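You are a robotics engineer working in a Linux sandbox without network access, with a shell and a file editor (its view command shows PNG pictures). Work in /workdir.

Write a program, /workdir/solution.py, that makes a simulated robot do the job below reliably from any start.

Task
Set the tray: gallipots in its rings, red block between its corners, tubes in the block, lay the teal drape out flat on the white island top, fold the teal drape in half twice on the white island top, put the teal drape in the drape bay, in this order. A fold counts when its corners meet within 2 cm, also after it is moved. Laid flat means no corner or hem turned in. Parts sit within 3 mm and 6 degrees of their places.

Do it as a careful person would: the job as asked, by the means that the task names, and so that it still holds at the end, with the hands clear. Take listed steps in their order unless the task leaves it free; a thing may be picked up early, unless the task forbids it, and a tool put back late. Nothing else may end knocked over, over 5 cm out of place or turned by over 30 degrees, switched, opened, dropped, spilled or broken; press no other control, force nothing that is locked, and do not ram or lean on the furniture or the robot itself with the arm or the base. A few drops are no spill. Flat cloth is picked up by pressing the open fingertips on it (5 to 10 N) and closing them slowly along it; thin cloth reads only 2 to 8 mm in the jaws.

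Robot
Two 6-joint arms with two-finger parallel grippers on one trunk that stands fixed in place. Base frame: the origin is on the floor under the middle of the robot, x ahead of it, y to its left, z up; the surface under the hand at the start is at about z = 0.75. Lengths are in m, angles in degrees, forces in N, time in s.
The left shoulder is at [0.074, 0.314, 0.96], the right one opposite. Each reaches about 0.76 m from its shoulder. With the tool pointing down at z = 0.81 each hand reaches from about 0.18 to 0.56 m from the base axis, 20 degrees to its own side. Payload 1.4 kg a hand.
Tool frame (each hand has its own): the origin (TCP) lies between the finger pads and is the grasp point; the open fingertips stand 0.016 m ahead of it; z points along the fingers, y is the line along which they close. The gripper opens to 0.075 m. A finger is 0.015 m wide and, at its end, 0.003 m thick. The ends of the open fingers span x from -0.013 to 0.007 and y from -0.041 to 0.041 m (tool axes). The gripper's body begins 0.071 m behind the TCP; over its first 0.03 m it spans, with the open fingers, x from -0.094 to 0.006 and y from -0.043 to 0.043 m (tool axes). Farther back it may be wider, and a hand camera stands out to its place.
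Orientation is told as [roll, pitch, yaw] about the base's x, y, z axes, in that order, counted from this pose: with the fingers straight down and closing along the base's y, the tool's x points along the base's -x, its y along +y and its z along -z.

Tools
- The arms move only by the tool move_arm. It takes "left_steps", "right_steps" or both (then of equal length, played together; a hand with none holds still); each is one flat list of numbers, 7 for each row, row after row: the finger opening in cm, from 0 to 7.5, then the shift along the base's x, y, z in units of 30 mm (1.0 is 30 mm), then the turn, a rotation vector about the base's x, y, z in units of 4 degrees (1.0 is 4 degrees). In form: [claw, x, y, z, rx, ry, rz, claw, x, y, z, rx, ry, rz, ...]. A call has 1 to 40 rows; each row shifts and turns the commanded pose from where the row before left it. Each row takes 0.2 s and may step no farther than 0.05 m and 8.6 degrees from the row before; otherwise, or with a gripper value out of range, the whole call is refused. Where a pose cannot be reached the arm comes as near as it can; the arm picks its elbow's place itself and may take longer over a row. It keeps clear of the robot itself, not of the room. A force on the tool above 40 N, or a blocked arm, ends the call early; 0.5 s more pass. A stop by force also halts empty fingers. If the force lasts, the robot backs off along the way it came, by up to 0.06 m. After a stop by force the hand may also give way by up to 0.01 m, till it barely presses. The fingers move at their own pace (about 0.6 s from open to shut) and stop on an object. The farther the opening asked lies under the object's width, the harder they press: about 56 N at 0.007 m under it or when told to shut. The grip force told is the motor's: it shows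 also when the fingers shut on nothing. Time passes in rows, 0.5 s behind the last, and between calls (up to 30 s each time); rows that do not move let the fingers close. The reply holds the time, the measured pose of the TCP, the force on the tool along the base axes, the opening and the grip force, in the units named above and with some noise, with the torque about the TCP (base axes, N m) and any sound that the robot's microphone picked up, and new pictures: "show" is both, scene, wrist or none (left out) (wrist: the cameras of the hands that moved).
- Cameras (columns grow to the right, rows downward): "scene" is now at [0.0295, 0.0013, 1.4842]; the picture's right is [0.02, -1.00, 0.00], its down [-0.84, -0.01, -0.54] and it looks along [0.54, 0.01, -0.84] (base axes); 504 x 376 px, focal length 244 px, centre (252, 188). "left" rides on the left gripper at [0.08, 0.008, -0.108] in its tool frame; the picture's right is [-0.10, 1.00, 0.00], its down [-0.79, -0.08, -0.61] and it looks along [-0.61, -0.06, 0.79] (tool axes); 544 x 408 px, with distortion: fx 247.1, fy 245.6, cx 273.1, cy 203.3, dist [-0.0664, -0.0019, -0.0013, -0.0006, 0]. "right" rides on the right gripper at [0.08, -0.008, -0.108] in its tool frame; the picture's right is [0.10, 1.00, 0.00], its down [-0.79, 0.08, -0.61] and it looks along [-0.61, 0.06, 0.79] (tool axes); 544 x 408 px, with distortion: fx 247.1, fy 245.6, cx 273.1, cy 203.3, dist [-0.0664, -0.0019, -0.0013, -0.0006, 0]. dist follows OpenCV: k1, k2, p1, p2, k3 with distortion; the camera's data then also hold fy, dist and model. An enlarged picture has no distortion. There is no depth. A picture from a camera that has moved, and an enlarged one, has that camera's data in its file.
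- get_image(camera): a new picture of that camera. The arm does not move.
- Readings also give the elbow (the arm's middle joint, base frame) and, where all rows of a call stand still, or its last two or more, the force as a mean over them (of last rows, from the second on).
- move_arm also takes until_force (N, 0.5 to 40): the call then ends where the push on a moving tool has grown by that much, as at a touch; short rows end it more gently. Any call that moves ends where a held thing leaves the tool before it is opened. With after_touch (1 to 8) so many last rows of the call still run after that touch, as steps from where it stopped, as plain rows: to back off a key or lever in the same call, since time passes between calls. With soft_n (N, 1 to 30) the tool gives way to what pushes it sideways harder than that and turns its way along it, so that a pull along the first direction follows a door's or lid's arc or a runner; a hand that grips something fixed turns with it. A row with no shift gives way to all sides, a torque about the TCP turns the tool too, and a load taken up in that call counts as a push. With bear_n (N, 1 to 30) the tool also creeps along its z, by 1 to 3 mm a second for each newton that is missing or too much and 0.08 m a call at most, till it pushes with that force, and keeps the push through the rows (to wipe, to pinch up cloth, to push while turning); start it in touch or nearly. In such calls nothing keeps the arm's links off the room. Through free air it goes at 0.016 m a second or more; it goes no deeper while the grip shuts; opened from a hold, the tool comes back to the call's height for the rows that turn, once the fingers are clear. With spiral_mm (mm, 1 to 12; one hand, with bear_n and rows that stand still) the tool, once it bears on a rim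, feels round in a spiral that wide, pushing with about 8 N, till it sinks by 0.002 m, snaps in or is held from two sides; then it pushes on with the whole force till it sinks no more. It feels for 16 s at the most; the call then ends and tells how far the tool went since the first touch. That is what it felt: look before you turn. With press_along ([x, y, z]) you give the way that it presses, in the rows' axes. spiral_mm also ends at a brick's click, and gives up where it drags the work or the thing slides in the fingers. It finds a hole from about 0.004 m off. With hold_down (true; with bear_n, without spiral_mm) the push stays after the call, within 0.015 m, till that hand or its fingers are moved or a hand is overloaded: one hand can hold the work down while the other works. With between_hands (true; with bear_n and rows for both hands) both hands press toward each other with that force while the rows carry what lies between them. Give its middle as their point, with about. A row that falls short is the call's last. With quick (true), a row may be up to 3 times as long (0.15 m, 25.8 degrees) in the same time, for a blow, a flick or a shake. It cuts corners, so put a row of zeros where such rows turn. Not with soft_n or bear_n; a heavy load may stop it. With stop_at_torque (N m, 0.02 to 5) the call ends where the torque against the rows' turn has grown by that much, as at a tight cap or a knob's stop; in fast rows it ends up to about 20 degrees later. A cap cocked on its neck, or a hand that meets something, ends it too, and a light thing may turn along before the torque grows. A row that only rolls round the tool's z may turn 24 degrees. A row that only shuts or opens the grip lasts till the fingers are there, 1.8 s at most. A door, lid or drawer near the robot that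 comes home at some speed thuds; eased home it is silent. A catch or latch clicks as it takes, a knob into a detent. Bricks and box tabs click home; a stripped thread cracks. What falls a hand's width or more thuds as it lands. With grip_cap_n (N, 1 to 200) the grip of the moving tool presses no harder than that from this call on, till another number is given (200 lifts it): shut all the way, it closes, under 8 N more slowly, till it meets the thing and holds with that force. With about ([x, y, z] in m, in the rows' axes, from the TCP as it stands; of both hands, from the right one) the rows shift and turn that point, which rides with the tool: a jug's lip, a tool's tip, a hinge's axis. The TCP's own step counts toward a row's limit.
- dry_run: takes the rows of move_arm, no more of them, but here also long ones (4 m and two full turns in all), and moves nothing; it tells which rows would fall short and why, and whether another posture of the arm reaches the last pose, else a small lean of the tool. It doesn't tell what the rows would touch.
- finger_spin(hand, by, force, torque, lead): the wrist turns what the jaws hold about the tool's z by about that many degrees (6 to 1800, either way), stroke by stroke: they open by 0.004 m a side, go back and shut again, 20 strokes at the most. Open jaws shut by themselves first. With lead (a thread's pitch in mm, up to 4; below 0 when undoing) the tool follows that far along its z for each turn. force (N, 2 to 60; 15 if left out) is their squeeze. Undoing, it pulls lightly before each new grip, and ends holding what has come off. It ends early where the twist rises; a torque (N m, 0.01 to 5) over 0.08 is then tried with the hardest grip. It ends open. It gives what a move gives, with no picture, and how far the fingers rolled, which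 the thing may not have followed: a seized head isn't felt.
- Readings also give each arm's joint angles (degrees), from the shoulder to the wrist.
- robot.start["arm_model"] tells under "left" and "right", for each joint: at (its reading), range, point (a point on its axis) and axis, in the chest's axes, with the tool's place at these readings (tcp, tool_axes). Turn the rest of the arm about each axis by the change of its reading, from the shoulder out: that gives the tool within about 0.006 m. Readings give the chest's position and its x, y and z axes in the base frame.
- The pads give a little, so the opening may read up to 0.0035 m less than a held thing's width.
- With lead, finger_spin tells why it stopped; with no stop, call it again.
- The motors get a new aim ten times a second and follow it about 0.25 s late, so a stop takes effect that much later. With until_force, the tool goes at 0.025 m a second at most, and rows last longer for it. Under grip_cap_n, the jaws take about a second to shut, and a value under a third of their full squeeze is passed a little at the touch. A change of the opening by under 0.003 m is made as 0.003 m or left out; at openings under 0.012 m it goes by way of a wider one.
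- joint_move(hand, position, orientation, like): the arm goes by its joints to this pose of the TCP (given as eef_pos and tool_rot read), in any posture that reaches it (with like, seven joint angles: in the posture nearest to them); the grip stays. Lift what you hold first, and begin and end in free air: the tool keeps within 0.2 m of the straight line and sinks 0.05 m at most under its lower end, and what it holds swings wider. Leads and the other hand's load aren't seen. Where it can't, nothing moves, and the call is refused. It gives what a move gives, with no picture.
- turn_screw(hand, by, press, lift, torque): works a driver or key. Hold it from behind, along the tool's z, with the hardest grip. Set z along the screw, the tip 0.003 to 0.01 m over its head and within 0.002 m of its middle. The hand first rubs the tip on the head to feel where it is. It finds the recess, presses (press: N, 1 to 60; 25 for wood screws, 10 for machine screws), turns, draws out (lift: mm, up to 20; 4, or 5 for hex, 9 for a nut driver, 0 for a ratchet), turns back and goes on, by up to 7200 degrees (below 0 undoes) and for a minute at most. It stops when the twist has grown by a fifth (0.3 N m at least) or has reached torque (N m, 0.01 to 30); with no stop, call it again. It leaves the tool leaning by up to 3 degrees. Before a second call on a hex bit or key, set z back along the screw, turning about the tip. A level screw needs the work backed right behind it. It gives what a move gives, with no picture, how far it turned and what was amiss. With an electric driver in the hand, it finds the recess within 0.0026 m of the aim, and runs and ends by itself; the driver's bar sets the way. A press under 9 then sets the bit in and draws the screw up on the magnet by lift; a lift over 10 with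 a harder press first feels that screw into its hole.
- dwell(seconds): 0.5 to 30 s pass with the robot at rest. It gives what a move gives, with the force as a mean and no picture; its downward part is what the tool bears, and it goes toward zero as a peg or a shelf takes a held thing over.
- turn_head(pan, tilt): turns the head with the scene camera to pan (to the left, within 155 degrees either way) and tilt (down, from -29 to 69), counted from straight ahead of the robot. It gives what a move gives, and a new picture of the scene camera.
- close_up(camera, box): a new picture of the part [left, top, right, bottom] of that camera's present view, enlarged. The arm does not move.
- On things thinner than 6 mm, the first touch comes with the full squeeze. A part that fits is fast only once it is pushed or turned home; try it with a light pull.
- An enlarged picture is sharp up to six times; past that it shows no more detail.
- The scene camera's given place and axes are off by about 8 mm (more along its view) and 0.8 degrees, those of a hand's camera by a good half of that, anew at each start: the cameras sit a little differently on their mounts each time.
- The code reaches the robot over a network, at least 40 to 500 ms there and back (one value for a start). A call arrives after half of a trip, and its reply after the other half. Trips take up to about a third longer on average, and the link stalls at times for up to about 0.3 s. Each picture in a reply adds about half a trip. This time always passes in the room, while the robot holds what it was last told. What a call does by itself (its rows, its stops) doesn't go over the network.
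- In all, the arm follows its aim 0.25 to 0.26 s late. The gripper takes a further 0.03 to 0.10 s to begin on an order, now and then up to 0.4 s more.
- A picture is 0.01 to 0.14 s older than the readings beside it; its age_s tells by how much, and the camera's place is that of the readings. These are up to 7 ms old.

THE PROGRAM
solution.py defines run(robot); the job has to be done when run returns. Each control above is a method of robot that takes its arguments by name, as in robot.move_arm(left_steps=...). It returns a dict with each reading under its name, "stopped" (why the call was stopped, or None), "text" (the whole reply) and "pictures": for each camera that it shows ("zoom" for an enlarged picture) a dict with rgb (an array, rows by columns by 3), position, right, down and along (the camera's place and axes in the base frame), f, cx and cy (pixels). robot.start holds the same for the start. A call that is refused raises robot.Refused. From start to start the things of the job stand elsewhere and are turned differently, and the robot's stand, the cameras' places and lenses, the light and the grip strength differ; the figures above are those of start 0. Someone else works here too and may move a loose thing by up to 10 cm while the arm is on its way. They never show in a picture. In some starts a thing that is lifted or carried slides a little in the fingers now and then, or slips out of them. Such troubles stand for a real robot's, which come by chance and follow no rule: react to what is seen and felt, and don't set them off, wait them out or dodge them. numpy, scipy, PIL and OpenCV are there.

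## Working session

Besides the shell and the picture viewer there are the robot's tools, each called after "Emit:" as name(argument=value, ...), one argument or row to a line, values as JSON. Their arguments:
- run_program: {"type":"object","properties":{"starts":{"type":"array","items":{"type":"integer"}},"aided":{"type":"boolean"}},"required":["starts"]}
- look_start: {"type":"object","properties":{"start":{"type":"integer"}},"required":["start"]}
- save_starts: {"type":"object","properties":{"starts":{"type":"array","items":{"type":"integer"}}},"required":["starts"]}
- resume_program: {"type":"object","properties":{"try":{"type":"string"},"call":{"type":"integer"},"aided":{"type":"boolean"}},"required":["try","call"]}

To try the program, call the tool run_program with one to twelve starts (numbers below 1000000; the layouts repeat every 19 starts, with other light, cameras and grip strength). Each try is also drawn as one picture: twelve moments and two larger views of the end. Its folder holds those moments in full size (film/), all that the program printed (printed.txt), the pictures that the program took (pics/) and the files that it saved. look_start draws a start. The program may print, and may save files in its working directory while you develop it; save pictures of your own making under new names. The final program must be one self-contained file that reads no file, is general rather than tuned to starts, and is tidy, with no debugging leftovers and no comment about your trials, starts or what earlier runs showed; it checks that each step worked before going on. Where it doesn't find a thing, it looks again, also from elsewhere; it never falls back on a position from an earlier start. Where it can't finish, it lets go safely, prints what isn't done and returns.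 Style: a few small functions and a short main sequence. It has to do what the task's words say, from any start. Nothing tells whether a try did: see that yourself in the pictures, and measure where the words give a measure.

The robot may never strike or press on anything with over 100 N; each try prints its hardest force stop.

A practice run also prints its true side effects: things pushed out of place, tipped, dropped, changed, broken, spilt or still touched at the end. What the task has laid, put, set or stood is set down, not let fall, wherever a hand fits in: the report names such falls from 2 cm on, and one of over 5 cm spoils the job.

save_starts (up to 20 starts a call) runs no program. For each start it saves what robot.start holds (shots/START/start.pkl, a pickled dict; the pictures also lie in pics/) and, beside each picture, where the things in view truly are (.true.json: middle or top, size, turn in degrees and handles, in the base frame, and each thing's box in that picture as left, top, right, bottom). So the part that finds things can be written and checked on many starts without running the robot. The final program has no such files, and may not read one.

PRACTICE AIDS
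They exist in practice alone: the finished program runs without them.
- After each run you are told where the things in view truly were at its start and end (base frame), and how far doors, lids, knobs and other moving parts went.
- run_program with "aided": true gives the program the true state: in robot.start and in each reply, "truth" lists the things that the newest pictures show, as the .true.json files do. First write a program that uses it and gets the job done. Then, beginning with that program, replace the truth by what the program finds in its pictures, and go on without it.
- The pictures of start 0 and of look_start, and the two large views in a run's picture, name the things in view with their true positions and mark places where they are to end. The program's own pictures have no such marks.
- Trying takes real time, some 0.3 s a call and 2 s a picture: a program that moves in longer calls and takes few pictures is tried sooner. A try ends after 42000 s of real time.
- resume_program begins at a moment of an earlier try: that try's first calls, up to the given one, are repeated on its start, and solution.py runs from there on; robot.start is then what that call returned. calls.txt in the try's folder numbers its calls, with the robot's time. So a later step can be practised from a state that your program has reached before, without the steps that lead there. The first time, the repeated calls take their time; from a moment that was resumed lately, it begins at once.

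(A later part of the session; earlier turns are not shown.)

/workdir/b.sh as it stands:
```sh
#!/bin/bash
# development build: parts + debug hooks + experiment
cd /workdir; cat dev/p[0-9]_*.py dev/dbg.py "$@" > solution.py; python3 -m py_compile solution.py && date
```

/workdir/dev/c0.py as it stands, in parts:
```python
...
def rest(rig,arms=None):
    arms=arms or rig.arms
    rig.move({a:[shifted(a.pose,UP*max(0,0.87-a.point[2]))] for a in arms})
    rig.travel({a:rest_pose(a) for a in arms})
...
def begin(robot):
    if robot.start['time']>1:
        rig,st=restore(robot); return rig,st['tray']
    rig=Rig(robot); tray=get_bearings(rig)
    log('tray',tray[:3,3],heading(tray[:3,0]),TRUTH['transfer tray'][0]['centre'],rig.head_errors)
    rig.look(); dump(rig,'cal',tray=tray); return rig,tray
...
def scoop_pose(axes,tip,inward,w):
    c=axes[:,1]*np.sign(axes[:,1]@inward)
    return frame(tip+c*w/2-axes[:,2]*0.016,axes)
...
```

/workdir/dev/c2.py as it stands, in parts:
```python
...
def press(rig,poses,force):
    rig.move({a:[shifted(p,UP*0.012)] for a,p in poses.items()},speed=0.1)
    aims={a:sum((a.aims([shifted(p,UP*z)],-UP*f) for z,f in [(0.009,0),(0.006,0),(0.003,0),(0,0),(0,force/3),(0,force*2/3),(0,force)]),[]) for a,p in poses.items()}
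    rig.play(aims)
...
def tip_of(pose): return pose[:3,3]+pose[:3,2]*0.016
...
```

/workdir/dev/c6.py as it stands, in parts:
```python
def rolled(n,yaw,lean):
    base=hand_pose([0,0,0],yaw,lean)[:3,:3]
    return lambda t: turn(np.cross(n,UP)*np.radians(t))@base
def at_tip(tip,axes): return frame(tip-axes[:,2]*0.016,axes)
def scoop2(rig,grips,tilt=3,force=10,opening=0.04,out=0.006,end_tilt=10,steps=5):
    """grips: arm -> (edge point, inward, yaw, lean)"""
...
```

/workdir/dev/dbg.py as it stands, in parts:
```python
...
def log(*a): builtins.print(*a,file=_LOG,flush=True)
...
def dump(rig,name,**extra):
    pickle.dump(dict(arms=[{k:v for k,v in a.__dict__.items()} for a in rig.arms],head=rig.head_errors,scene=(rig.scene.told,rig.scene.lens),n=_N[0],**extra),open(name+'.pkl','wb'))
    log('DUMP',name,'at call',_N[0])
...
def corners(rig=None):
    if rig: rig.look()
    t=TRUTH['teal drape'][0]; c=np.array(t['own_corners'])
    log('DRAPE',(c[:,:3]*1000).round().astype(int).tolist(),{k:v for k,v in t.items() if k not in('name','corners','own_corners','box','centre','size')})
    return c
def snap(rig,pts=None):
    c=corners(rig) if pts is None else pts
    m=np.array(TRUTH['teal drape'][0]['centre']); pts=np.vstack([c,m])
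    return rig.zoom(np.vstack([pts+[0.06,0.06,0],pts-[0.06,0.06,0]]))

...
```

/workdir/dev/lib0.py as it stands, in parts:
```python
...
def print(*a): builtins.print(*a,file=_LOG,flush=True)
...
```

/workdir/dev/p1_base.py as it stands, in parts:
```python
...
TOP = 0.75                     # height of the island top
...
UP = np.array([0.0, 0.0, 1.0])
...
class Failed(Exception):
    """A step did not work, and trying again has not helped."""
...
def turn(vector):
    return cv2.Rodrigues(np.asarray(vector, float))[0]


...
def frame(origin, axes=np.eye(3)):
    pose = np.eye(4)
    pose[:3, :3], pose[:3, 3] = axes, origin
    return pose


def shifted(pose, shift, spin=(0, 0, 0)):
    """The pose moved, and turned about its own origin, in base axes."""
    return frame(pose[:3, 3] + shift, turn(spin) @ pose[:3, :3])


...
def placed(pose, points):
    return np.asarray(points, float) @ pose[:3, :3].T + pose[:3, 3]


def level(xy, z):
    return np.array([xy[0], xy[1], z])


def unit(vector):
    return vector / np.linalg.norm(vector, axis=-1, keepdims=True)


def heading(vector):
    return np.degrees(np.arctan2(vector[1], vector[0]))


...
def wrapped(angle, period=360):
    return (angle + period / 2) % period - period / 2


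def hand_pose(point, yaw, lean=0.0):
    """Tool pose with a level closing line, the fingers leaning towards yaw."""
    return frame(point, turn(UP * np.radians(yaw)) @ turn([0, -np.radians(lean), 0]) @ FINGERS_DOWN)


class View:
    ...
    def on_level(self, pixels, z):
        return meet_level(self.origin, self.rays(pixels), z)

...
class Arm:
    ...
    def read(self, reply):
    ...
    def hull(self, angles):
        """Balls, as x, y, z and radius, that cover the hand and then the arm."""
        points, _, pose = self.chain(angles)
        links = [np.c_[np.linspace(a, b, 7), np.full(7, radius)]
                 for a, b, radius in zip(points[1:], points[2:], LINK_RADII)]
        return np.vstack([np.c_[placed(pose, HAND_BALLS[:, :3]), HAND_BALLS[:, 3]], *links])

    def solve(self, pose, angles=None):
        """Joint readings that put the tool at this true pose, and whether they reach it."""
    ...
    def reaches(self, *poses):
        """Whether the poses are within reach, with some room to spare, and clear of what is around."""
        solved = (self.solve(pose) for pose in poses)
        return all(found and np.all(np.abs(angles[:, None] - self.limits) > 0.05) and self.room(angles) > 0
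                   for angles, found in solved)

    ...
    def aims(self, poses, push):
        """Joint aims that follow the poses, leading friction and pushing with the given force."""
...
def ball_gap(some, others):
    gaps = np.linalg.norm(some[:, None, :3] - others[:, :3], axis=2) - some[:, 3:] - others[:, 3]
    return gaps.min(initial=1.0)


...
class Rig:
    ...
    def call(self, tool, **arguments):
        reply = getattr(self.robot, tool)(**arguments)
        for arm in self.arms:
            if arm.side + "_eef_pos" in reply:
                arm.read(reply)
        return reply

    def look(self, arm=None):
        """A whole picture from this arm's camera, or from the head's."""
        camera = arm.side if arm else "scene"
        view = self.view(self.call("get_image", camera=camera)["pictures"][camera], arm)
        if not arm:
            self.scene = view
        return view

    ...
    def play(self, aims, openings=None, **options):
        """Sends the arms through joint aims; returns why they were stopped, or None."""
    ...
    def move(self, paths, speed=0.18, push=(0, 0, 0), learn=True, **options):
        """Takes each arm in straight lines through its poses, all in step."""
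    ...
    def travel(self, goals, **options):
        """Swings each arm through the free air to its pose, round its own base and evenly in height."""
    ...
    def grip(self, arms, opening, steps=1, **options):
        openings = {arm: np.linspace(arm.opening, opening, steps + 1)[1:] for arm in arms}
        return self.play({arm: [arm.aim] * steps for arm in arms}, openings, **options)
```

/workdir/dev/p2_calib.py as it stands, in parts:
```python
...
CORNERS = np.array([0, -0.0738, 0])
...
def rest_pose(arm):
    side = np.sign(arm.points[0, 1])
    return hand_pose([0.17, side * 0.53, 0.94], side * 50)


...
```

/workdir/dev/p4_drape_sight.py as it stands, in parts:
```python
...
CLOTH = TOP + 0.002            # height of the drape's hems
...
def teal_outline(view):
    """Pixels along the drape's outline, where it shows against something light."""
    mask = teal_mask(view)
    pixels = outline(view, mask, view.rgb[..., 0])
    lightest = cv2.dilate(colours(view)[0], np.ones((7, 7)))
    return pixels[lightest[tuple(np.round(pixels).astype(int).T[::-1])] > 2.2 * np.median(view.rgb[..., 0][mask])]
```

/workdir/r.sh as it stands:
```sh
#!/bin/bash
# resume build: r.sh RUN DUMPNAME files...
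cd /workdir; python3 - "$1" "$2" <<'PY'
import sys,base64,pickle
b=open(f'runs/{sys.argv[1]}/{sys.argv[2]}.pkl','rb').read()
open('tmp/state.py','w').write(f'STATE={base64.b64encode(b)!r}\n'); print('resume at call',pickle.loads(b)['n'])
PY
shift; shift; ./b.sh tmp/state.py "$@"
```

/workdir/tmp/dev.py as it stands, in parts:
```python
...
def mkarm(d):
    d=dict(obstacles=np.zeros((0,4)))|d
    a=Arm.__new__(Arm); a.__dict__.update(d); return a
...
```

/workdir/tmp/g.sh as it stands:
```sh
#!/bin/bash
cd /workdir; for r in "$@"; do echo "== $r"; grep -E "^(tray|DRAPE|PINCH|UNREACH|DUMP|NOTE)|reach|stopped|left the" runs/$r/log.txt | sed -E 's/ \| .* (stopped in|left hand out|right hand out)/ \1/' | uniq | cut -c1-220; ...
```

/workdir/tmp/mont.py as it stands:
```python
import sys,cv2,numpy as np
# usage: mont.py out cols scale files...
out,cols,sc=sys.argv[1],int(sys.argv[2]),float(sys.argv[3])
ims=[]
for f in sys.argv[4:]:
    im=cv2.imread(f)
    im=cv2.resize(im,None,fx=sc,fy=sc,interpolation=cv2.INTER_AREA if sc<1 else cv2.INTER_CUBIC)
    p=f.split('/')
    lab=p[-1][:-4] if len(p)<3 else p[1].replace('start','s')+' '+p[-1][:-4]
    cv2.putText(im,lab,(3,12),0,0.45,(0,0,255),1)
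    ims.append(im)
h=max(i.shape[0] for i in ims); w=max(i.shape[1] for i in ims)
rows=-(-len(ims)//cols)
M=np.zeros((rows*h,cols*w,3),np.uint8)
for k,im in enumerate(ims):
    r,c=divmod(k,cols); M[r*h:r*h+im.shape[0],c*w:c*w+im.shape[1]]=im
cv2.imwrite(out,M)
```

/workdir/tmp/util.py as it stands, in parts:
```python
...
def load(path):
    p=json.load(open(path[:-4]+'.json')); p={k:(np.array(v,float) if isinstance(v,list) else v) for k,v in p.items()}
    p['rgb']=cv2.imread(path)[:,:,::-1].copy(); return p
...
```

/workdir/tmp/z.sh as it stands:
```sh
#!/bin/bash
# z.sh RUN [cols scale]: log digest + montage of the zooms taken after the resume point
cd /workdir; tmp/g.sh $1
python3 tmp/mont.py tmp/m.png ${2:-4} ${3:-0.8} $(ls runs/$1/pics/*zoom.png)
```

Emit:
resume_program(
  try="012_start14",
  call=47,
  aided=true,
)

```text
start 14: the program crashed; ended at 146 s after 26 calls; force stops 0; side effects: none; picture: runs/030_start14/film.png
truly, at the start (base frame, m): steel gallipot middle [0.297, 0.261, 0.765], turned -72.0 degrees; steel gallipot middle [0.381, 0.255, 0.765], turned 105.0 degrees; red tube block middle [0.491, 0.275, 0.764], turned -83.0 degrees; flushing tube middle [0.564, 0.294, 0.794], turned -93.0 degrees; flushing tube middle [0.608, 0.292, 0.794], turned -93.0 degrees; teal drape middle [0.379, -0.332, 0.756], its own corners [[0.26, -0.202, 0.751], [0.279, -0.554, 0.751], [0.473, -0.445, 0.751], [0.458, -0.109, 0.751]], 47% lying open; white island top top [0.475, -0.265, 0.75], turned -90.0 degrees; drape bay top [0.486, 0.08, 0.754], turned -90.0 degrees; transfer tray middle [0.428, 0.08, 0.76], turned -90.0 degrees; island labels drawer middle [0.36, 0.015, 0.617], slid to 0.0 (shut 0.0, open 0.361); white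 tube stand middle [0.586, 0.293, 0.763], turned -93.0 degrees
truly, at the end (base frame, m): red tube block middle [0.491, 0.275, 0.764], turned -83.0 degrees; flushing tube middle [0.564, 0.294, 0.794], turned -93.0 degrees; flushing tube middle [0.608, 0.292, 0.794], turned -93.0 degrees; teal drape middle [0.354, -0.239, 0.753], its own corners [[0.458, -0.068, 0.758], [0.438, -0.408, 0.756], [0.463, -0.412, 0.751], [0.451, -0.056, 0.752]], 52% lying open; white island top top [0.475, -0.265, 0.75], turned -90.0 degrees; transfer tray middle [0.428, 0.08, 0.76], turned -90.0 degrees; island labels drawer middle [0.36, 0.015, 0.617], slid to 0.0 (shut 0.0, open 0.361); island denuding drawer middle [0.36, -0.595, 0.617], slid to 0.0 (shut 0.0, open 0.361); island fourth cable flap middle [0.808, -0.112, 0.742], turned to -0.0 degrees (shut 0.0, open 95.0); white tube stand middle [0.586, 0.293, 0.763], turned -93.0 degrees
truly, parts that move: island labels drawer slides from 0 (shut) to 361 (open) mm: 0 at the start, 0 to 0 on the way, 0 at the end; island denuding drawer slides from 0 (shut) to 361 (open) mm: 0 at the start, 0 to 0 on the way, 0 at the end; island blocks drawer slides from 0 (shut) to 361 (open) mm: 0 at the start, 0 to 0 on the way, 0 at the end; island fourth cable flap turns from 0 (shut) to 95 (open) degrees: -0 at the start, -0 to -0 on the way, -0 at the end
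Traceback (most recent call last):
  File "solution.py", line 1048, in run
    fold1s(rig,tray); dump(rig,'fold1',tray=tray)
    ~~~~~~^^^^^^^^^^
  File "solution.py", line 1045, in fold1s
    rest(rig); snap(rig)
    ~~~~^^^^^
  File "solution.py", line 753, in rest
    rig.move({a:[shifted(a.pose,UP*max(0,0.87-a.point[2]))] for a in arms})
    ~~~~~~~~^^^^^^^^^^^^^^^^^^^^^^^^^^^^^^^^^^^^^^^^^^^^^^^^^^^^^^^^^^^^^^^
  File "solution.py", line 370, in move
    stopped = self.play({arm: arm.aims(poses[arm], np.array(push)) for arm in paths}, **options)
                              ~~~~~~~~^^^^^^^^^^^^^^^^^^^^^^^^^^^^
  File "solution.py", line 260, in aims
    raise Failed(f"a place is out of the {self.side} arm's reach")
<run_path>.Failed: a place is out of the left arm's reach
```

```bash
cd /workdir; tmp/z.sh 030_start14 4 0.8
```

```text
== 030_start14
DRAPE [[232, -75, 751], [222, -424, 751], [627, -436, 751], [634, -81, 752]] {'top_z': 0.759, 'lies_open': 0.99}
NOTE edge 85 -0.0051078926948493735
NOTE edge 101 -0.005680321039111001
PINCH [0.0026, 0.0019]
DRAPE [[202, -88, 979], [191, -414, 990], [466, -411, 751], [448, -57, 752]] {'top_z': 1.0, 'lies_open': 0.63}
DRAPE [[201, -88, 979], [190, -413, 989], [466, -411, 751], [448, -57, 752]] {'top_z': 1.0, 'lies_open': 0.63}
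DRAPE [[324, -76, 842], [314, -392, 845], [462, -412, 751], [448, -57, 752]] {'top_z': 0.855, 'lies_open': 0.56}
DRAPE [[404, -70, 760], [435, -404, 768], [463, -412, 751], [449, -56, 752]] {'top_z': 0.773, 'lies_open': 0.52}
DUMP over at call 65
DRAPE [[452, -69, 765], [438, -408, 756], [463, -412, 751], [449, -56, 752]] {'top_z': 0.773, 'lies_open': 0.52}
```

View /workdir/tmp/m.png

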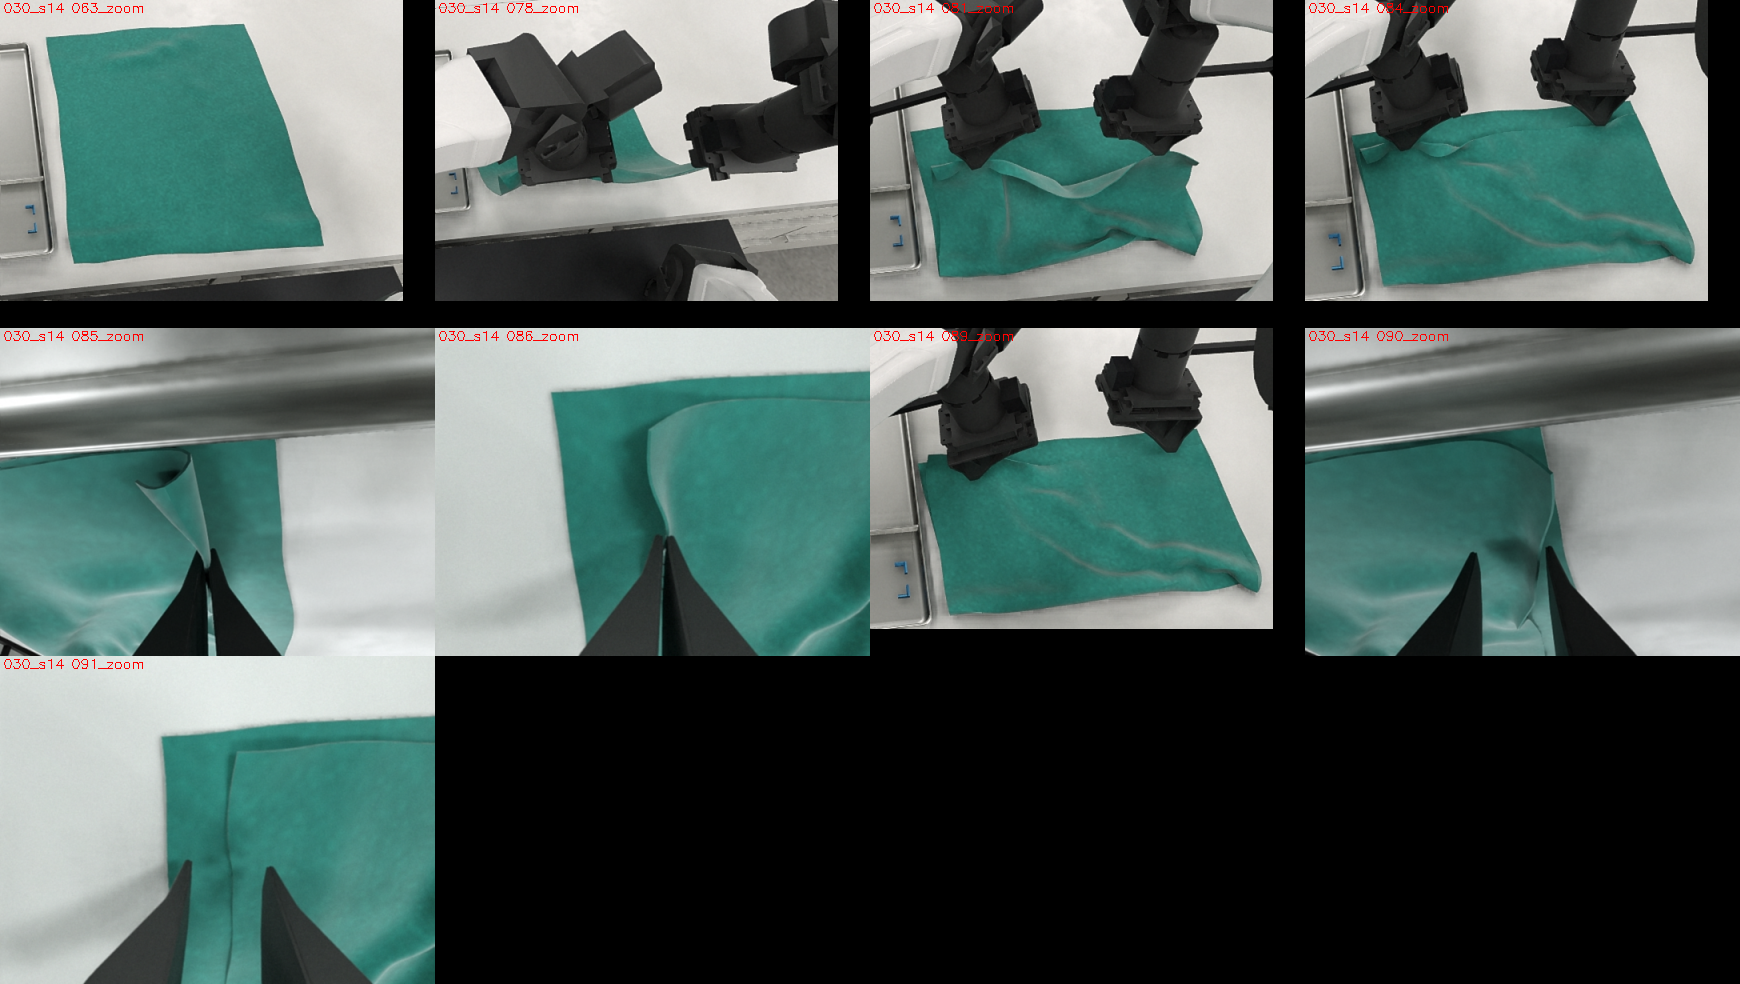

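```bash
cd /workdir
cat > tmp/geo2.py <<'E'
exec(open('/workdir/tmp/dev.py').read())
exec(open('/workdir/dev/c6.py').read())
st=pickle.load(open('/workdir/runs/012_start14/flat.pkl','rb')); L,R=[mkarm(d) for d in st['arms']]
L.offsets=R.offsets=np.zeros(6)
def tubes(tx,ty): return np.array([[tx-0.128,ty-0.0738+s,z,0.018] for s in(-0.015,0.015) for z in (0.826,0.8)])
def rr(a,tip,ax,t,d=1):
    for r in list(np.arange(t,56,3))if d>0 else list(np.arange(t,-56,-3)):
        p=at_tip(tip,ax(r))
        if a.reaches(p): return p,r
    return None,None
if __name__=='__main__':
  n=np.array([0,-1.,0])
  for tx,ty in [(0.428,0.08),(0.478,0.13),(0.428,0.23),(0.478,0.23)]:
    L.obstacles=R.obstacles=tubes(tx,ty); yl=ty-0.165
    for xc in (0.26,0.29,0.32,0.35):
      best=[]
      for ll in (0,10,20,30,40):
       for rl in (10,0,-10,-20,-30):
        aL,aR=rolled(n,0,ll),rolled(n,0,rl); cl=[]; rolls=[]
        for dy,z,t,exact in [(0.014,0,3,1),(0.034,0,10,1),(0.014,0.06,3,1),(0.02,0.2,0,0),(0.07,0.08,-10,0),(0.142,0.01,-15,0),(0.2,0.012,-10,0)]:
            pl,r1=rr(L,np.array([xc+0.03,yl-dy,TOP+z]),aL,t); pr,r2=rr(R,np.array([xc+0.165,yl-dy,TOP+z]),aR,t,-1)
            if pl is None or pr is None or (exact and (r1!=t or r2!=t)): break
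            cl.append(ball_gap(L.hull(L.solve(pl)[0]),R.hull(R.solve(pr)[0]))); rolls.append((int(r1),int(r2)))
        else: best.append((round(min(cl),3),ll,rl,int(np.argmin(cl)),rolls[3:]))
      print(tx,ty,xc,sorted(best)[::-1][:2])
E
time python3 tmp/geo2.py
```

```text
0.428 0.08 0.26 [(np.float64(-0.034), 0, -10, 4, [(12, -42), (5, -10), (18, -15), (32, -10)]), (np.float64(-0.048), 0, 10, 3, [(12, 0), (5, -10), (18, -15), (32, -10)])]
0.428 0.08 0.29 [(np.float64(-0.013), 20, 0, 4, [(3, -21), (-1, -10), (12, -15), (23, -10)]), (np.float64(-0.026), 20, 10, 3, [(3, 0), (-1, -10), (12, -15), (23, -10)])]
0.428 0.08 0.32 [(np.float64(-0.006), 30, 0, 2, [(0, -33), (-4, -10), (9, -15), (23, -10)]), (np.float64(-0.012), 20, 0, 2, [(3, -33), (2, -10), (15, -15), (29, -10)])]
0.428 0.08 0.35 [(np.float64(-0.007), 30, 10, 3, [(0, -18), (-1, -10), (12, -15), (26, -10)]), (np.float64(-0.023), 20, 10, 4, [(6, -18), (5, -10), (18, -15), (32, -10)])]
0.478 0.13 0.26 [(np.float64(-0.049), 0, 10, 4, [(6, 0), (-4, -10), (6, -15), (20, -10)]), (np.float64(-0.059), 0, 0, 4, [(6, -15), (-4, -10), (6, -15), (20, -10)])]
0.478 0.13 0.29 [(np.float64(-0.011), 20, 0, 5, [(0, -24), (-10, -10), (0, -15), (14, -10)]), (np.float64(-0.025), 20, 10, 3, [(0, -6), (-10, -10), (0, -15), (14, -10)])]
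0.478 0.13 0.32 [(np.float64(-0.007), 30, 10, 1, [(0, -12), (-10, -10), (-3, -15), (11, -10)]), (np.float64(-0.024), 20, 10, 3, [(0, -12), (-10, -10), (3, -15), (17, -10)])]
0.478 0.13 0.35 []
0.428 0.23 0.26 [(np.float64(-0.049), 0, 10, 6, [(0, -12), (-10, -10), (-12, -15), (-1, -10)])]
0.428 0.23 0.29 []
0.428 0.23 0.32 []
0.428 0.23 0.35 []
0.478 0.23 0.26 [(np.float64(-0.049), 0, 10, 6, [(0, -12), (-10, -10), (-12, -15), (-1, -10)])]
0.478 0.23 0.29 []
0.478 0.23 0.32 []
0.478 0.23 0.35 []
real	0m48.761s
user	0m44.462s
sys	0m0.251s
```

```bash
cd /workdir
cat > dev/e13.py <<'E'
def run(robot):
    rig,tray=begin(robot); L,R=rig.arms
    A,B,C,D=corners(); ml,mr=(A+D)/2,(B+C)/2; v=unit(level(ml-mr,0)); u=np.cross(v,UP); n=-v
    e=level(ml-u*0.15,TOP)
    ax,P=scoop2(rig,{R:(e,n,heading(u),0)},opening=0.045); ax=ax[R]; P=P[R]
    rig.call('close_up',camera='right',box=[125,30,425,255])
    span=np.linalg.norm(ml-mr); c=0.034; Q=P+n*(span-2*c)
    for pts in ([(P+n*0.04+UP*0.06,0),(P+n*0.10+UP*0.08,-15)],[(Q-n*0.09+UP*0.07,-30)],[(Q-n*0.03+UP*0.04,-35),(Q+UP*0.015,-35)]):
        rig.move({R:[at_tip(p,ax(t)) for p,t in pts]},speed=0.1); snap(rig)
    dump(rig,'over',tray=tray)
    ops=[0.015,0.03]
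    rig.play({R:R.aims([at_tip(Q+n*w/2+UP*0.02,ax(-25)) for w in ops],np.zeros(3))},{R:ops})
    rig.move({R:[at_tip(Q+UP*0.025+n*0.05,ax(-10)),at_tip(Q+UP*0.1+n*0.05,ax(0))]},speed=0.08)
    rest(rig,[R]); snap(rig); dump(rig,'fold2',tray=tray)
E
./r.sh 012_start14 fold1 dev/c0.py dev/c1.py dev/c2.py dev/c6.py dev/e13.py
```

```text
resume at call 69
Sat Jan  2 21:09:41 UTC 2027
```

Emit:
resume_program(
  try="012_start14",
  call=69,
  aided=true,
)

```text
start 14: the program ran to its end; ended at 181 s after 23 calls; force stops 0; side effects: none; picture: runs/031_start14/film.png
truly, at the start (base frame, m): steel gallipot middle [0.297, 0.261, 0.765], turned -72.0 degrees; steel gallipot middle [0.381, 0.255, 0.765], turned 105.0 degrees; red tube block middle [0.491, 0.275, 0.764], turned -83.0 degrees; flushing tube middle [0.564, 0.294, 0.794], turned -93.0 degrees; flushing tube middle [0.608, 0.292, 0.794], turned -93.0 degrees; teal drape middle [0.379, -0.332, 0.756], its own corners [[0.26, -0.202, 0.751], [0.279, -0.554, 0.751], [0.473, -0.445, 0.751], [0.458, -0.109, 0.751]], 47% lying open; white island top top [0.475, -0.265, 0.75], turned -90.0 degrees; drape bay top [0.486, 0.08, 0.754], turned -90.0 degrees; transfer tray middle [0.428, 0.08, 0.76], turned -90.0 degrees; island labels drawer middle [0.36, 0.015, 0.617], slid to 0.0 (shut 0.0, open 0.361); white tube stand middle [0.586, 0.293, 0.763], turned -93.0 degrees
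truly, at the end (base frame, m): steel gallipot middle [0.297, 0.261, 0.765], turned -72.0 degrees; steel gallipot middle [0.381, 0.255, 0.765], turned 105.0 degrees; red tube block middle [0.491, 0.275, 0.764], turned -83.0 degrees; flushing tube middle [0.564, 0.294, 0.794], turned -93.0 degrees; flushing tube middle [0.608, 0.292, 0.794], turned -93.0 degrees; teal drape middle [0.401, -0.339, 0.759], its own corners [[0.445, -0.315, 0.77], [0.493, -0.417, 0.751], [0.499, -0.42, 0.752], [0.439, -0.344, 0.783]], 26% lying open; white island top top [0.475, -0.265, 0.75], turned -90.0 degrees; drape bay top [0.486, 0.08, 0.754], turned -90.0 degrees; island denuding drawer middle [0.36, -0.595, 0.617], slid to 0.0 (shut 0.0, open 0.361)
truly, parts that move: island labels drawer slides from 0 (shut) to 361 (open) mm: 0 at the start, 0 to 0 on the way, 0 at the end; island denuding drawer slides from 0 (shut) to 361 (open) mm: 0 at the start, 0 to 0 on the way, 0 at the end; island blocks drawer slides from 0 (shut) to 361 (open) mm: 0 at the start, 0 to 0 on the way, 0 at the end
```

```bash
cd /workdir; tmp/z.sh 031_start14 3 0.9
```

```text
== 031_start14
DRAPE [[502, -70, 751], [496, -425, 751], [502, -429, 752], [503, -75, 753]] {'top_z': 0.778, 'lies_open': 0.51}
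NOTE edge 44 0.00022589457371573115
PINCH [0.0096]
DRAPE [[431, -142, 751], [493, -416, 751], [499, -420, 752], [419, -156, 772]] {'top_z': 0.866, 'lies_open': 0.37}
DRAPE [[436, -218, 769], [493, -416, 751], [499, -420, 752], [424, -239, 779]] {'top_z': 0.853, 'lies_open': 0.3}
DRAPE [[438, -293, 762], [493, -417, 751], [499, -420, 752], [425, -315, 772]] {'top_z': 0.795, 'lies_open': 0.25}
DUMP over at call 86
DRAPE [[445, -315, 770], [493, -417, 751], [499, -420, 752], [439, -344, 783]] {'top_z': 0.794, 'lies_open': 0.26}
DUMP fold2 at call 92
```

View /workdir/tmp/m.png

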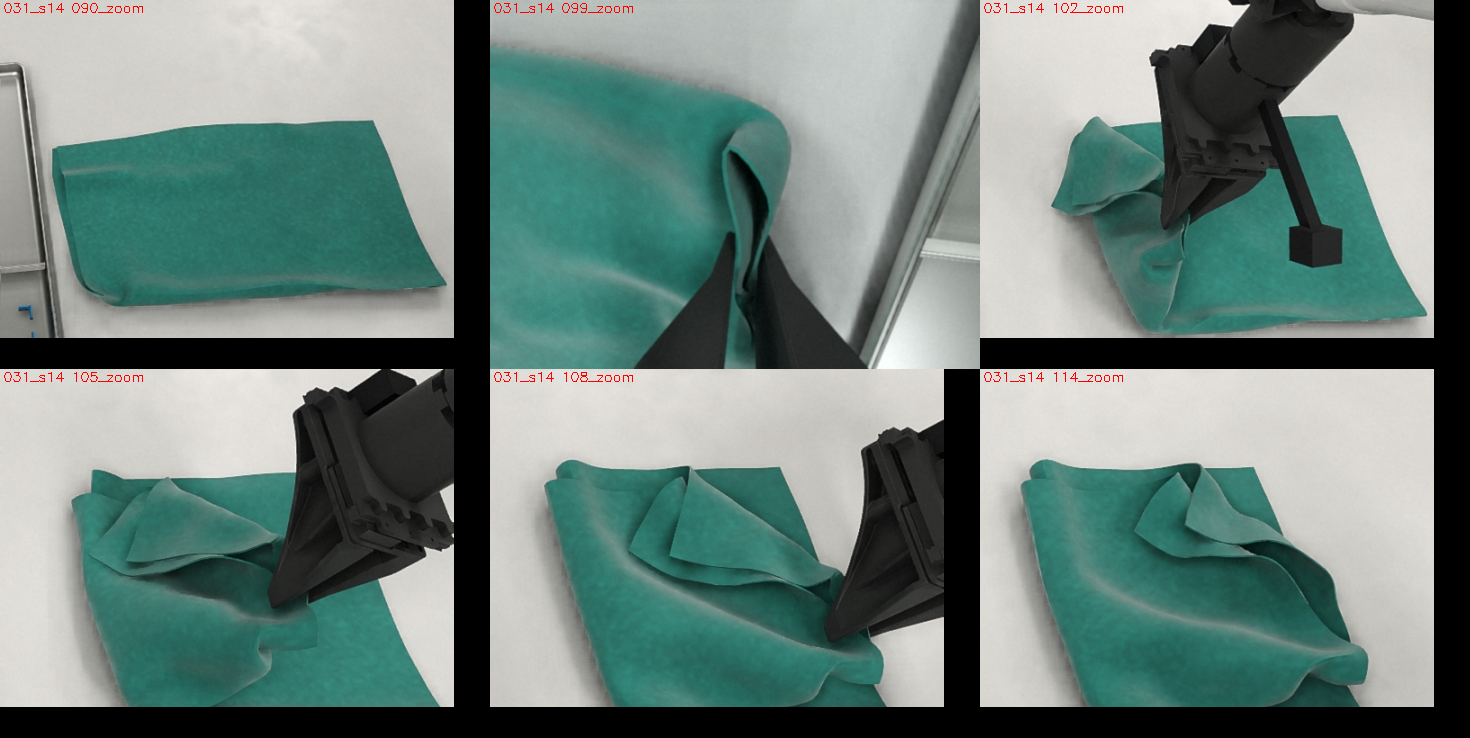

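```bash
cd /workdir
cat > tmp/geo3.py <<'E'
exec(open('/workdir/tmp/geo2.py').read().split("if __name__")[0])
def cl(pl,pr): return ball_gap(L.hull(L.solve(pl)[0]),R.hull(R.solve(pr)[0]))
for tx,ty in [(0.428,0.08),(0.478,0.13),(0.478,0.23)]:
    L.obstacles=R.obstacles=tubes(tx,ty); yl=min(ty-0.165,-0.04); x0=tx-0.19
    print('TRAY',tx,ty); n=np.array([0,-1.,0])
    for s in (0.06,0.085):
      for ll,rl in [(0,20),(10,20),(20,20),(10,35)]:
        aL,aR=rolled(n,0,ll),rolled(n,0,rl); out=[]
        for dy,z,t in [(0.014,0,3),(0.014,0.06,3),(0.02,0.2,0),(0.07,0.08,-10),(0.15,0.01,-15),(0.2,0.012,-10)]:
            pl,r1=rr(L,np.array([x0+s,yl-dy,TOP+z]),aL,t); pr,r2=rr(R,np.array([x0+0.4-s,yl-dy,TOP+z]),aR,t,-1)
            out.append((r1 if r1 is None else int(r1),r2 if r2 is None else int(r2),None if pl is None or pr is None else round(float(cl(pl,pr)),3)))
        print(' f1',s,ll,rl,out)
    n=np.array([1.,0,0])
    for ll,rl in [(25,25),(35,20),(35,30),(30,35)]:
        aL,aR=rolled(n,-90,ll),rolled(n,90,rl); out=[]
        for dx,z,t in [(0.014,0,3),(0.014,0.06,3),(0.02,0.15,0),(0.15,0.08,-10),(0.25,0.01,-15),(0.3,0.012,-10)]:
            pl,r1=rr(L,np.array([x0+dx,yl-0.035,TOP+z]),aL,t); pr,r2=rr(R,np.array([x0+dx,yl-0.145,TOP+z]),aR,t,-1)
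            out.append((r1 if r1 is None else int(r1),r2 if r2 is None else int(r2),None if pl is None or pr is None else round(float(cl(pl,pr)),3)))
        print(' f2',ll,rl,out)
print(np.degrees(L.limits).round())
E
time python3 tmp/geo3.py
```

```text
TRAY 0.428 0.08
 f1 0.06 0 20 [(3, 3, 0.002), (3, 3, -0.012), (12, -27, 0.047), (8, -10, 0.021), (21, -15, 0.063), (32, -10, 0.068)]
 f1 0.06 10 20 [(3, 3, 0.016), (3, 3, -0.005), (6, -27, 0.034), (2, -10, 0.007), (15, -15, 0.046), (26, -10, 0.058)]
 f1 0.06 20 20 [(None, 3, None), (3, 3, -0.009), (0, -27, 0.014), (-4, -10, -0.013), (None, -15, None), (None, -10, None)]
 f1 0.06 10 35 [(3, 3, 0.018), (3, 3, 0.007), (6, 0, -0.02), (2, -10, 0.007), (15, -15, 0.046), (26, -10, 0.06)]
 f1 0.085 0 20 [(3, 3, -0.01), (3, 3, -0.018), (15, -12, 0.015), (11, -10, 0.011), (24, -15, 0.026), (38, -10, 0.036)]
 f1 0.085 10 20 [(3, 3, 0.012), (3, 3, 0.0), (9, -12, 0.007), (5, -10, 0.016), (18, -15, 0.041), (29, -10, 0.046)]
 f1 0.085 20 20 [(3, 3, 0.034), (3, 3, 0.013), (3, -12, -0.004), (-1, -10, 0.012), (12, -15, 0.049), (26, -10, 0.061)]
 f1 0.085 10 35 [(3, 3, -0.004), (3, 3, -0.013), (9, 0, -0.02), (5, -10, -0.001), (18, -15, 0.028), (29, -10, 0.031)]
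 f2 25 25 [(3, 3, 0.046), (3, 3, 0.046), (0, 0, 0.046), (-10, -10, 0.046), (9, -15, 0.048), (20, -10, 0.051)]
 f2 35 20 [(3, 3, 0.057), (3, 3, 0.057), (0, 0, 0.057), (-10, -10, 0.057), (0, -15, 0.058), (11, -10, 0.058)]
 f2 35 30 [(3, 3, 0.071), (3, 3, 0.071), (0, 0, 0.071), (-10, -10, 0.071), (0, -15, 0.073), (11, -10, 0.074)]
 f2 30 35 [(3, 3, 0.071), (3, 3, 0.071), (0, 0, 0.071), (-10, -10, 0.071), (3, -15, 0.073), (17, -10, 0.076)]
TRAY 0.478 0.13
 f1 0.06 0 20 [(3, -33, 0.055), (3, -36, 0.053), (12, None, None), (5, -31, 0.035), (18, -15, 0.043), (29, -10, 0.055)]
 f1 0.06 10 20 [(3, -33, 0.061), (3, -36, 0.059), (6, None, None), (-1, -31, 0.018), (12, -15, 0.027), (23, -10, 0.036)]
 f1 0.06 20 20 [(3, -33, 0.068), (3, -36, 0.064), (0, None, None), (-10, -31, -0.012), (6, -15, 0.004), (17, -10, 0.011)]
 f1 0.06 10 35 [(3, 3, -0.002), (3, 3, -0.016), (6, -21, 0.025), (-1, -10, -0.007), (12, -15, 0.033), (23, -10, 0.047)]
 f1 0.085 0 20 [(3, -15, 0.009), (3, -21, 0.013), (15, -42, 0.047), (11, -13, 0.013), (24, -15, 0.026), (35, -10, 0.033)]
 f1 0.085 10 20 [(3, -15, 0.026), (3, -21, 0.028), (6, -42, 0.055), (2, -13, -0.003), (15, -15, 0.039), (26, -10, 0.043)]
 f1 0.085 20 20 [(3, -15, 0.036), (3, -21, 0.037), (0, -42, 0.055), (-7, -13, -0.019), (9, -15, 0.036), (20, -10, 0.047)]
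 f1 0.085 10 35 [(3, 3, -0.015), (3, 3, -0.023), (6, -9, -0.013), (2, -10, -0.011), (15, -15, 0.021), (26, -10, 0.03)]
 f2 25 25 [(3, 3, 0.046), (3, 3, 0.046), (0, 0, 0.046), (-7, -10, 0.047), (12, None, None), (23, None, None)]
 f2 35 20 [(3, 3, 0.057), (3, 3, 0.057), (0, 0, 0.057), (-10, -10, 0.057), (6, None, None), (17, None, None)]
 f2 35 30 [(3, 3, 0.071), (3, 3, 0.071), (0, 0, 0.071), (-10, -10, 0.071), (6, None, None), (17, None, None)]
 f2 30 35 [(3, 3, 0.071), (3, 3, 0.071), (0, 0, 0.071), (-10, -10, 0.071), (9, None, None), (20, None, None)]
TRAY 0.478 0.23
 f1 0.06 0 20 [(3, -33, 0.055), (3, -36, 0.053), (12, None, None), (5, -31, 0.035), (18, -15, 0.043), (29, -10, 0.055)]
 f1 0.06 10 20 [(3, -33, 0.061), (3, -36, 0.059), (6, None, None), (-1, -31, 0.018), (12, -15, 0.027), (23, -10, 0.036)]
 f1 0.06 20 20 [(3, -33, 0.068), (3, -36, 0.064), (0, None, None), (-10, -31, -0.012), (6, -15, 0.004), (17, -10, 0.011)]
 f1 0.06 10 35 [(3, 3, -0.002), (3, 3, -0.016), (6, -21, 0.025), (-1, -10, -0.007), (12, -15, 0.033), (23, -10, 0.047)]
 f1 0.085 0 20 [(3, -15, 0.009), (3, -21, 0.013), (15, -42, 0.047), (11, -13, 0.013), (24, -15, 0.026), (35, -10, 0.033)]
 f1 0.085 10 20 [(3, -15, 0.026), (3, -21, 0.028), (6, -42, 0.055), (2, -13, -0.003), (15, -15, 0.039), (26, -10, 0.043)]
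 f1 0.085 20 20 [(3, -15, 0.036), (3, -21, 0.037), (0, -42, 0.055), (-7, -13, -0.019), (9, -15, 0.036), (20, -10, 0.047)]
 f1 0.085 10 35 [(3, 3, -0.015), (3, 3, -0.023), (6, -9, -0.013), (2, -10, -0.011), (15, -15, 0.021), (26, -10, 0.03)]
 f2 25 25 [(3, 3, 0.046), (3, 3, 0.046), (0, 0, 0.046), (-7, -10, 0.047), (12, None, None), (23, None, None)]
 f2 35 20 [(3, 3, 0.057), (3, 3, 0.057), (0, 0, 0.057), (-10, -10, 0.057), (6, None, None), (17, None, None)]
 f2 35 30 [(3, 3, 0.071), (3, 3, 0.071), (0, 0, 0.071), (-10, -10, 0.071), (6, None, None), (17, None, None)]
 f2 30 35 [(3, 3, 0.071), (3, 3, 0.071), (0, 0, 0.071), (-10, -10, 0.071), (9, None, None), (20, None, None)]
[[-144.  169.]
 [ -84.  114.]
 [  27.  171.]
 [ -84.   84.]
 [   6.  174.]
 [-114.  114.]]
real	0m14.982s
user	0m12.891s
sys	0m0.175s
```

```bash
cd /workdir; cat > dev/c7.py <<'E'
def rolled(n,yaw,lean):
    base=hand_pose([0,0,0],yaw,lean)[:3,:3]
    return lambda t: turn(np.cross(n,UP)*np.radians(t))@base
def at_tip(tip,axes): return frame(tip-axes[:,2]*0.016,axes)
def scoop3(rig,a,e,n,yaw,lean,tilt,force=10,opening=0.04,out=0.006,steps=5):
    ax=rolled(n,yaw,lean); tip=level(e-n*out,TOP); a.opening=opening
    rig.travel({a:shifted(scoop_pose(ax(tilt),tip,n,opening),UP*0.05)})
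    v=rig.look(a); q=v.on_level(teal_outline(v),CLOTH+0.001)-e; t=np.cross(UP,n)
    d=(q@n)[(np.abs(q@t)<0.04)&(np.abs(q@n)<0.04)]; tip=tip+n*np.median(d); log('NOTE edge',len(d),np.median(d))
    press(rig,{a:scoop_pose(ax(tilt),tip,n,opening)},force)
    ops=np.r_[np.linspace(opening,0.012,steps)[1:],0]
    path=[scoop_pose(ax(tilt),tip+n*(opening-w),n,w) for w in np.maximum(ops,0.004)]
    if rig.play({a:a.aims(path,-UP*force)},{a:ops}): rig.grip([a],0)
    rig.move({a:[shifted(path[-1],UP*0.012)]},speed=0.05,learn=False)
    log('PINCH',a.side,a.width)
    rig.call('close_up',camera=a.side,box=[125,30,425,255])
    if a.width<0.0005: raise Failed('empty')
    return ax,tip_of(path[-1])
def reach_roll(a,tip,ax,t):
    for r in sorted(np.arange(-54,56,3),key=lambda r:abs(r-t)):
        p=at_tip(tip,ax(r))
        if a.reaches(p): return p
    log('UNREACHABLE',a.side,tip); return p
def fold(rig,tray,name,grips,n,half,height,ends,tilt,rolls,slack,c=0.032):
    L,R=rig.arms; ax={}; P={}
    for a in (R,L):
        ax[a],P[a]=scoop3(rig,a,grips[a][0],n,*grips[a][1:],tilt)
        if a is R and rolls[R]: rig.move({a:[at_tip(P[a]+UP*0.018,ax[a](rolls[R]))]},speed=0.08)
    v=unit(P[L]-P[R]); S={L:-v*slack/2,R:v*slack/2}
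    def go(O,n,*pts,speed=0.12): rig.move({a:[reach_roll(a,O[a]+n*x+UP*z+S[a]*k,ax[a],rolls[a] if t is None else t) for x,z,t,k in pts] for a in P},speed=speed)
    go(P,n,(0,0.07,None,0.3),(-0.01,height*0.66,None,0.3),(-0.02,height,None,0.3))
    for a in P: rig.look(a)
    snap(rig)
    l,r=ends(corners()); v2=unit(level(l-r,0)); n2=np.cross(v2,UP); n2*=np.sign(n2@n); spin=turn(UP*np.radians(wrapped(heading(n2)-heading(n))))
    m=level((l+r)/2,TOP)-n2*c+v2*MID[0]; w=spin@(P[L]-P[R])/2; Q={L:m+w,R:m-w}
    for a in P: ax[a]=(lambda f:(lambda t:spin@f(t)))(ax[a])
    go(Q,n2,(-half*0.85,min(height,half*0.8),None,1),(-half*0.5,half*0.5,None,1)); snap(rig)
    go(Q,n2,(-0.03,0.04,-10,1),(0,0.014,-10,0.2)); snap(rig)
    dump(rig,name+'_over',tray=tray)
    for a in P: rig.call('close_up',camera=a.side,box=[125,30,425,255])
    ops=[0.015,0.03]
    rig.play({a:a.aims([reach_roll(a,Q[a]+n2*w/2+UP*0.012,ax[a],-10) for w in ops],np.zeros(3)) for a in P},{a:ops for a in P})
    for a in P: rig.call('close_up',camera=a.side,box=[125,30,425,255])
    go(Q,n2,(0.04,0.02,-5,0),(0.045,0.045,0,0),(0.0,0.11,0,0),speed=0.06)
    for a in (R,L): rig.travel({a:rest_pose(a)})
    snap(rig)
MID=[0]
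def set_tubes(rig,tray):
    for a in rig.arms: a.obstacles=np.array([[*placed(tray,CORNERS+[0,s,z]),0.016] for s in(-0.015,0.015) for z in (0.072,0.05)])
def fold1x(rig,tray):
    L,R=rig.arms; A,B,C,D=corners(); u=unit(level(D-A,0)); n=np.cross(u,UP); h=heading(u)
    MID[0]=(0.085-0.06)/2
    fold(rig,tray,'fold1',{L:(A+u*0.06,h,3),R:(D-u*0.085,h,24)},n,0.176,0.2,lambda c:(c[1],c[2]),1,{L:15,R:-25},0.015)
def fold2x(rig,tray):
    L,R=rig.arms; A,B,C,D=corners(); m0,m1=(A+B)/2,(C+D)/2; u=unit(level(m1-m0,0)); v=np.cross(UP,u); h=heading(u)
    MID[0]=0
    fold(rig,tray,'fold2',{L:(m0+v*0.14,h-90,20),R:(m0+v*0.03,h+90,18)},u,0.2,0.15,lambda c:((c[2]+c[3])/2+v*0.17,(c[2]+c[3])/2),3,{L:0,R:0},0.006)
E
cat > dev/e13.py <<'E'
def run(robot):
    rig,tray=begin(robot); set_tubes(rig,tray)
    fold1x(rig,tray); dump(rig,'fold1',tray=tray)
    fold2x(rig,tray); dump(rig,'fold2',tray=tray)
E
./r.sh 012_start14 flat dev/c0.py dev/c1.py dev/c2.py dev/c7.py dev/e13.py
```

```text
resume at call 47
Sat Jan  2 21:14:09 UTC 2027
```

Emit:
resume_program(
  try="012_start14",
  call=47,
  aided=true,
)

```text
start 14: the program crashed; ended at 192 s after 53 calls; force stops 0; side effects: et drape is still touched; picture: runs/032_start14/film.png
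truly, at the start (base frame, m): steel gallipot middle [0.297, 0.261, 0.765], turned -72.0 degrees; steel gallipot middle [0.381, 0.255, 0.765], turned 105.0 degrees; red tube block middle [0.491, 0.275, 0.764], turned -83.0 degrees; flushing tube middle [0.564, 0.294, 0.794], turned -93.0 degrees; flushing tube middle [0.608, 0.292, 0.794], turned -93.0 degrees; teal drape middle [0.379, -0.332, 0.756], its own corners [[0.26, -0.202, 0.751], [0.279, -0.554, 0.751], [0.473, -0.445, 0.751], [0.458, -0.109, 0.751]], 47% lying open; white island top top [0.475, -0.265, 0.75], turned -90.0 degrees; drape bay top [0.486, 0.08, 0.754], turned -90.0 degrees; transfer tray middle [0.428, 0.08, 0.76], turned -90.0 degrees; island labels drawer middle [0.36, 0.015, 0.617], slid to 0.0 (shut 0.0, open 0.361); white tube stand middle [0.586, 0.293, 0.763], turned -93.0 degrees
truly, at the end (base frame, m): red tube block middle [0.491, 0.275, 0.764], turned -83.0 degrees; flushing tube middle [0.564, 0.294, 0.794], turned -93.0 degrees; flushing tube middle [0.608, 0.292, 0.794], turned -93.0 degrees; teal drape middle [0.408, -0.218, 0.754], its own corners [[0.219, -0.306, 0.761], [0.208, -0.306, 0.753], [0.62, -0.285, 0.751], [0.603, -0.303, 0.751]], 50% lying open; white island top top [0.475, -0.265, 0.75], turned -90.0 degrees; drape bay top [0.486, 0.08, 0.754], turned -90.0 degrees; island labels drawer middle [0.36, 0.015, 0.617], slid to 0.0 (shut 0.0, open 0.361); transfer tray middle [0.428, 0.08, 0.76], turned -90.0 degrees; island denuding drawer middle [0.36, -0.595, 0.617], slid to 0.0 (shut 0.0, open 0.361)
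truly, parts that move: island labels drawer slides from 0 (shut) to 361 (open) mm: 0 at the start, 0 to 0 on the way, 0 at the end; island denuding drawer slides from 0 (shut) to 361 (open) mm: 0 at the start, 0 to 0 on the way, 0 at the end; island fourth cable flap turns from 0 (shut) to 95 (open) degrees: -0 at the start, -0 to -0 on the way, -0 at the end
Traceback (most recent call last):
  File "solution.py", line 1063, in run
    fold2x(rig,tray); dump(rig,'fold2',tray=tray)
    ~~~~~~^^^^^^^^^^
  File "solution.py", line 1059, in fold2x
    fold(rig,tray,'fold2',{L:(m0+v*0.14,h-90,20),R:(m0+v*0.03,h+90,18)},u,0.2,0.15,lambda c:((c[2]+c[3])/2+v*0.17,(c[2]+c[3])/2),3,{L:0,R:0},0.006)
    ~~~~^^^^^^^^^^^^^^^^^^^^^^^^^^^^^^^^^^^^^^^^^^^^^^^^^^^^^^^^^^^^^^^^^^^^^^^^^^^^^^^^^^^^^^^^^^^^^^^^^^^^^^^^^^^^^^^^^^^^^^^^^^^^^^^^^^^^^^^^^^^
  File "solution.py", line 1029, in fold
    ax[a],P[a]=scoop3(rig,a,grips[a][0],n,*grips[a][1:],tilt)
               ~~~~~~^^^^^^^^^^^^^^^^^^^^^^^^^^^^^^^^^^^^^^^^
  File "solution.py", line 1019, in scoop3
    if a.width<0.0005: raise Failed('empty')
                       ^^^^^^^^^^^^^^^^^^^^^
<run_path>.Failed: empty
```

```bash
cd /workdir; tmp/z.sh 032_start14 5 0.7
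```

```text
== 032_start14
DRAPE [[232, -75, 751], [222, -424, 751], [627, -436, 751], [634, -81, 752]] {'top_z': 0.759, 'lies_open': 0.99}
NOTE edge 94 -0.004106267817923058
PINCH right 0.0026
NOTE edge 97 -0.008916644571820844
PINCH left 0.0022
DRAPE [[236, -52, 956], [218, -270, 751], [631, -284, 751], [590, -59, 931]] {'top_z': 0.963, 'lies_open': 0.58}
DRAPE [[235, -52, 956], [218, -270, 751], [631, -284, 751], [592, -59, 932]] {'top_z': 0.963, 'lies_open': 0.58}
DRAPE [[238, -122, 835], [219, -270, 751], [632, -286, 751], [583, -128, 837]] {'top_z': 0.86, 'lies_open': 0.55}
NOTE clearance 0.03
DRAPE [[215, -216, 771], [219, -272, 751], [632, -286, 751], [591, -216, 774]] {'top_z': 0.783, 'lies_open': 0.5}
DUMP fold1_over at call 74
DRAPE [[204, -266, 757], [218, -272, 751], [632, -286, 751], [614, -302, 751]] {'top_z': 0.771, 'lies_open': 0.51}
DUMP fold1 at call 84
DRAPE [[204, -266, 757], [218, -272, 751], [632, -286, 751], [614, -302, 751]] {'top_z': 0.771, 'lies_open': 0.51}
NOTE edge 55 -0.010816691039483005
#88 move_arm t=174.7 right hand out of reach, approached as far as the arm can: row 7 (row 7: the arm would meet the robot's body; short by 0.007 m and 1.0 degrees)
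#89 move_arm t=175.7 right hand out of reach, approached as far as the arm can: row 1 (row 1: the arm would meet the robot's body; short by 0.012 m and 3.0 degrees)
PINCH right 0.0022
NOTE clearance 0.027
NOTE edge 28 -0.006056194528424746
NOTE clearance 0.023
NOTE clearance 0.027
#96 move_arm t=188.0 left hand out of reach, approached as far as the arm can: row 1 (row 1: the arm would meet the robot's body; short by 0.003 m and 0.0 degrees)
NOTE clearance 0.029
#97 move_arm t=189.5 left hand out of reach, approached as far as the arm can: row 1 (row 1: the arm would meet the robot's body; short by 0.037 m and 5.0 degrees)
NOTE clearance 0.026
#99 move_arm t=191.9 left hand out of reach, approached as far as the arm can: row 2 (row 2: the arm would meet the other arm; short by 0.008 m and 1.0 degrees)
PINCH left 0.0
```

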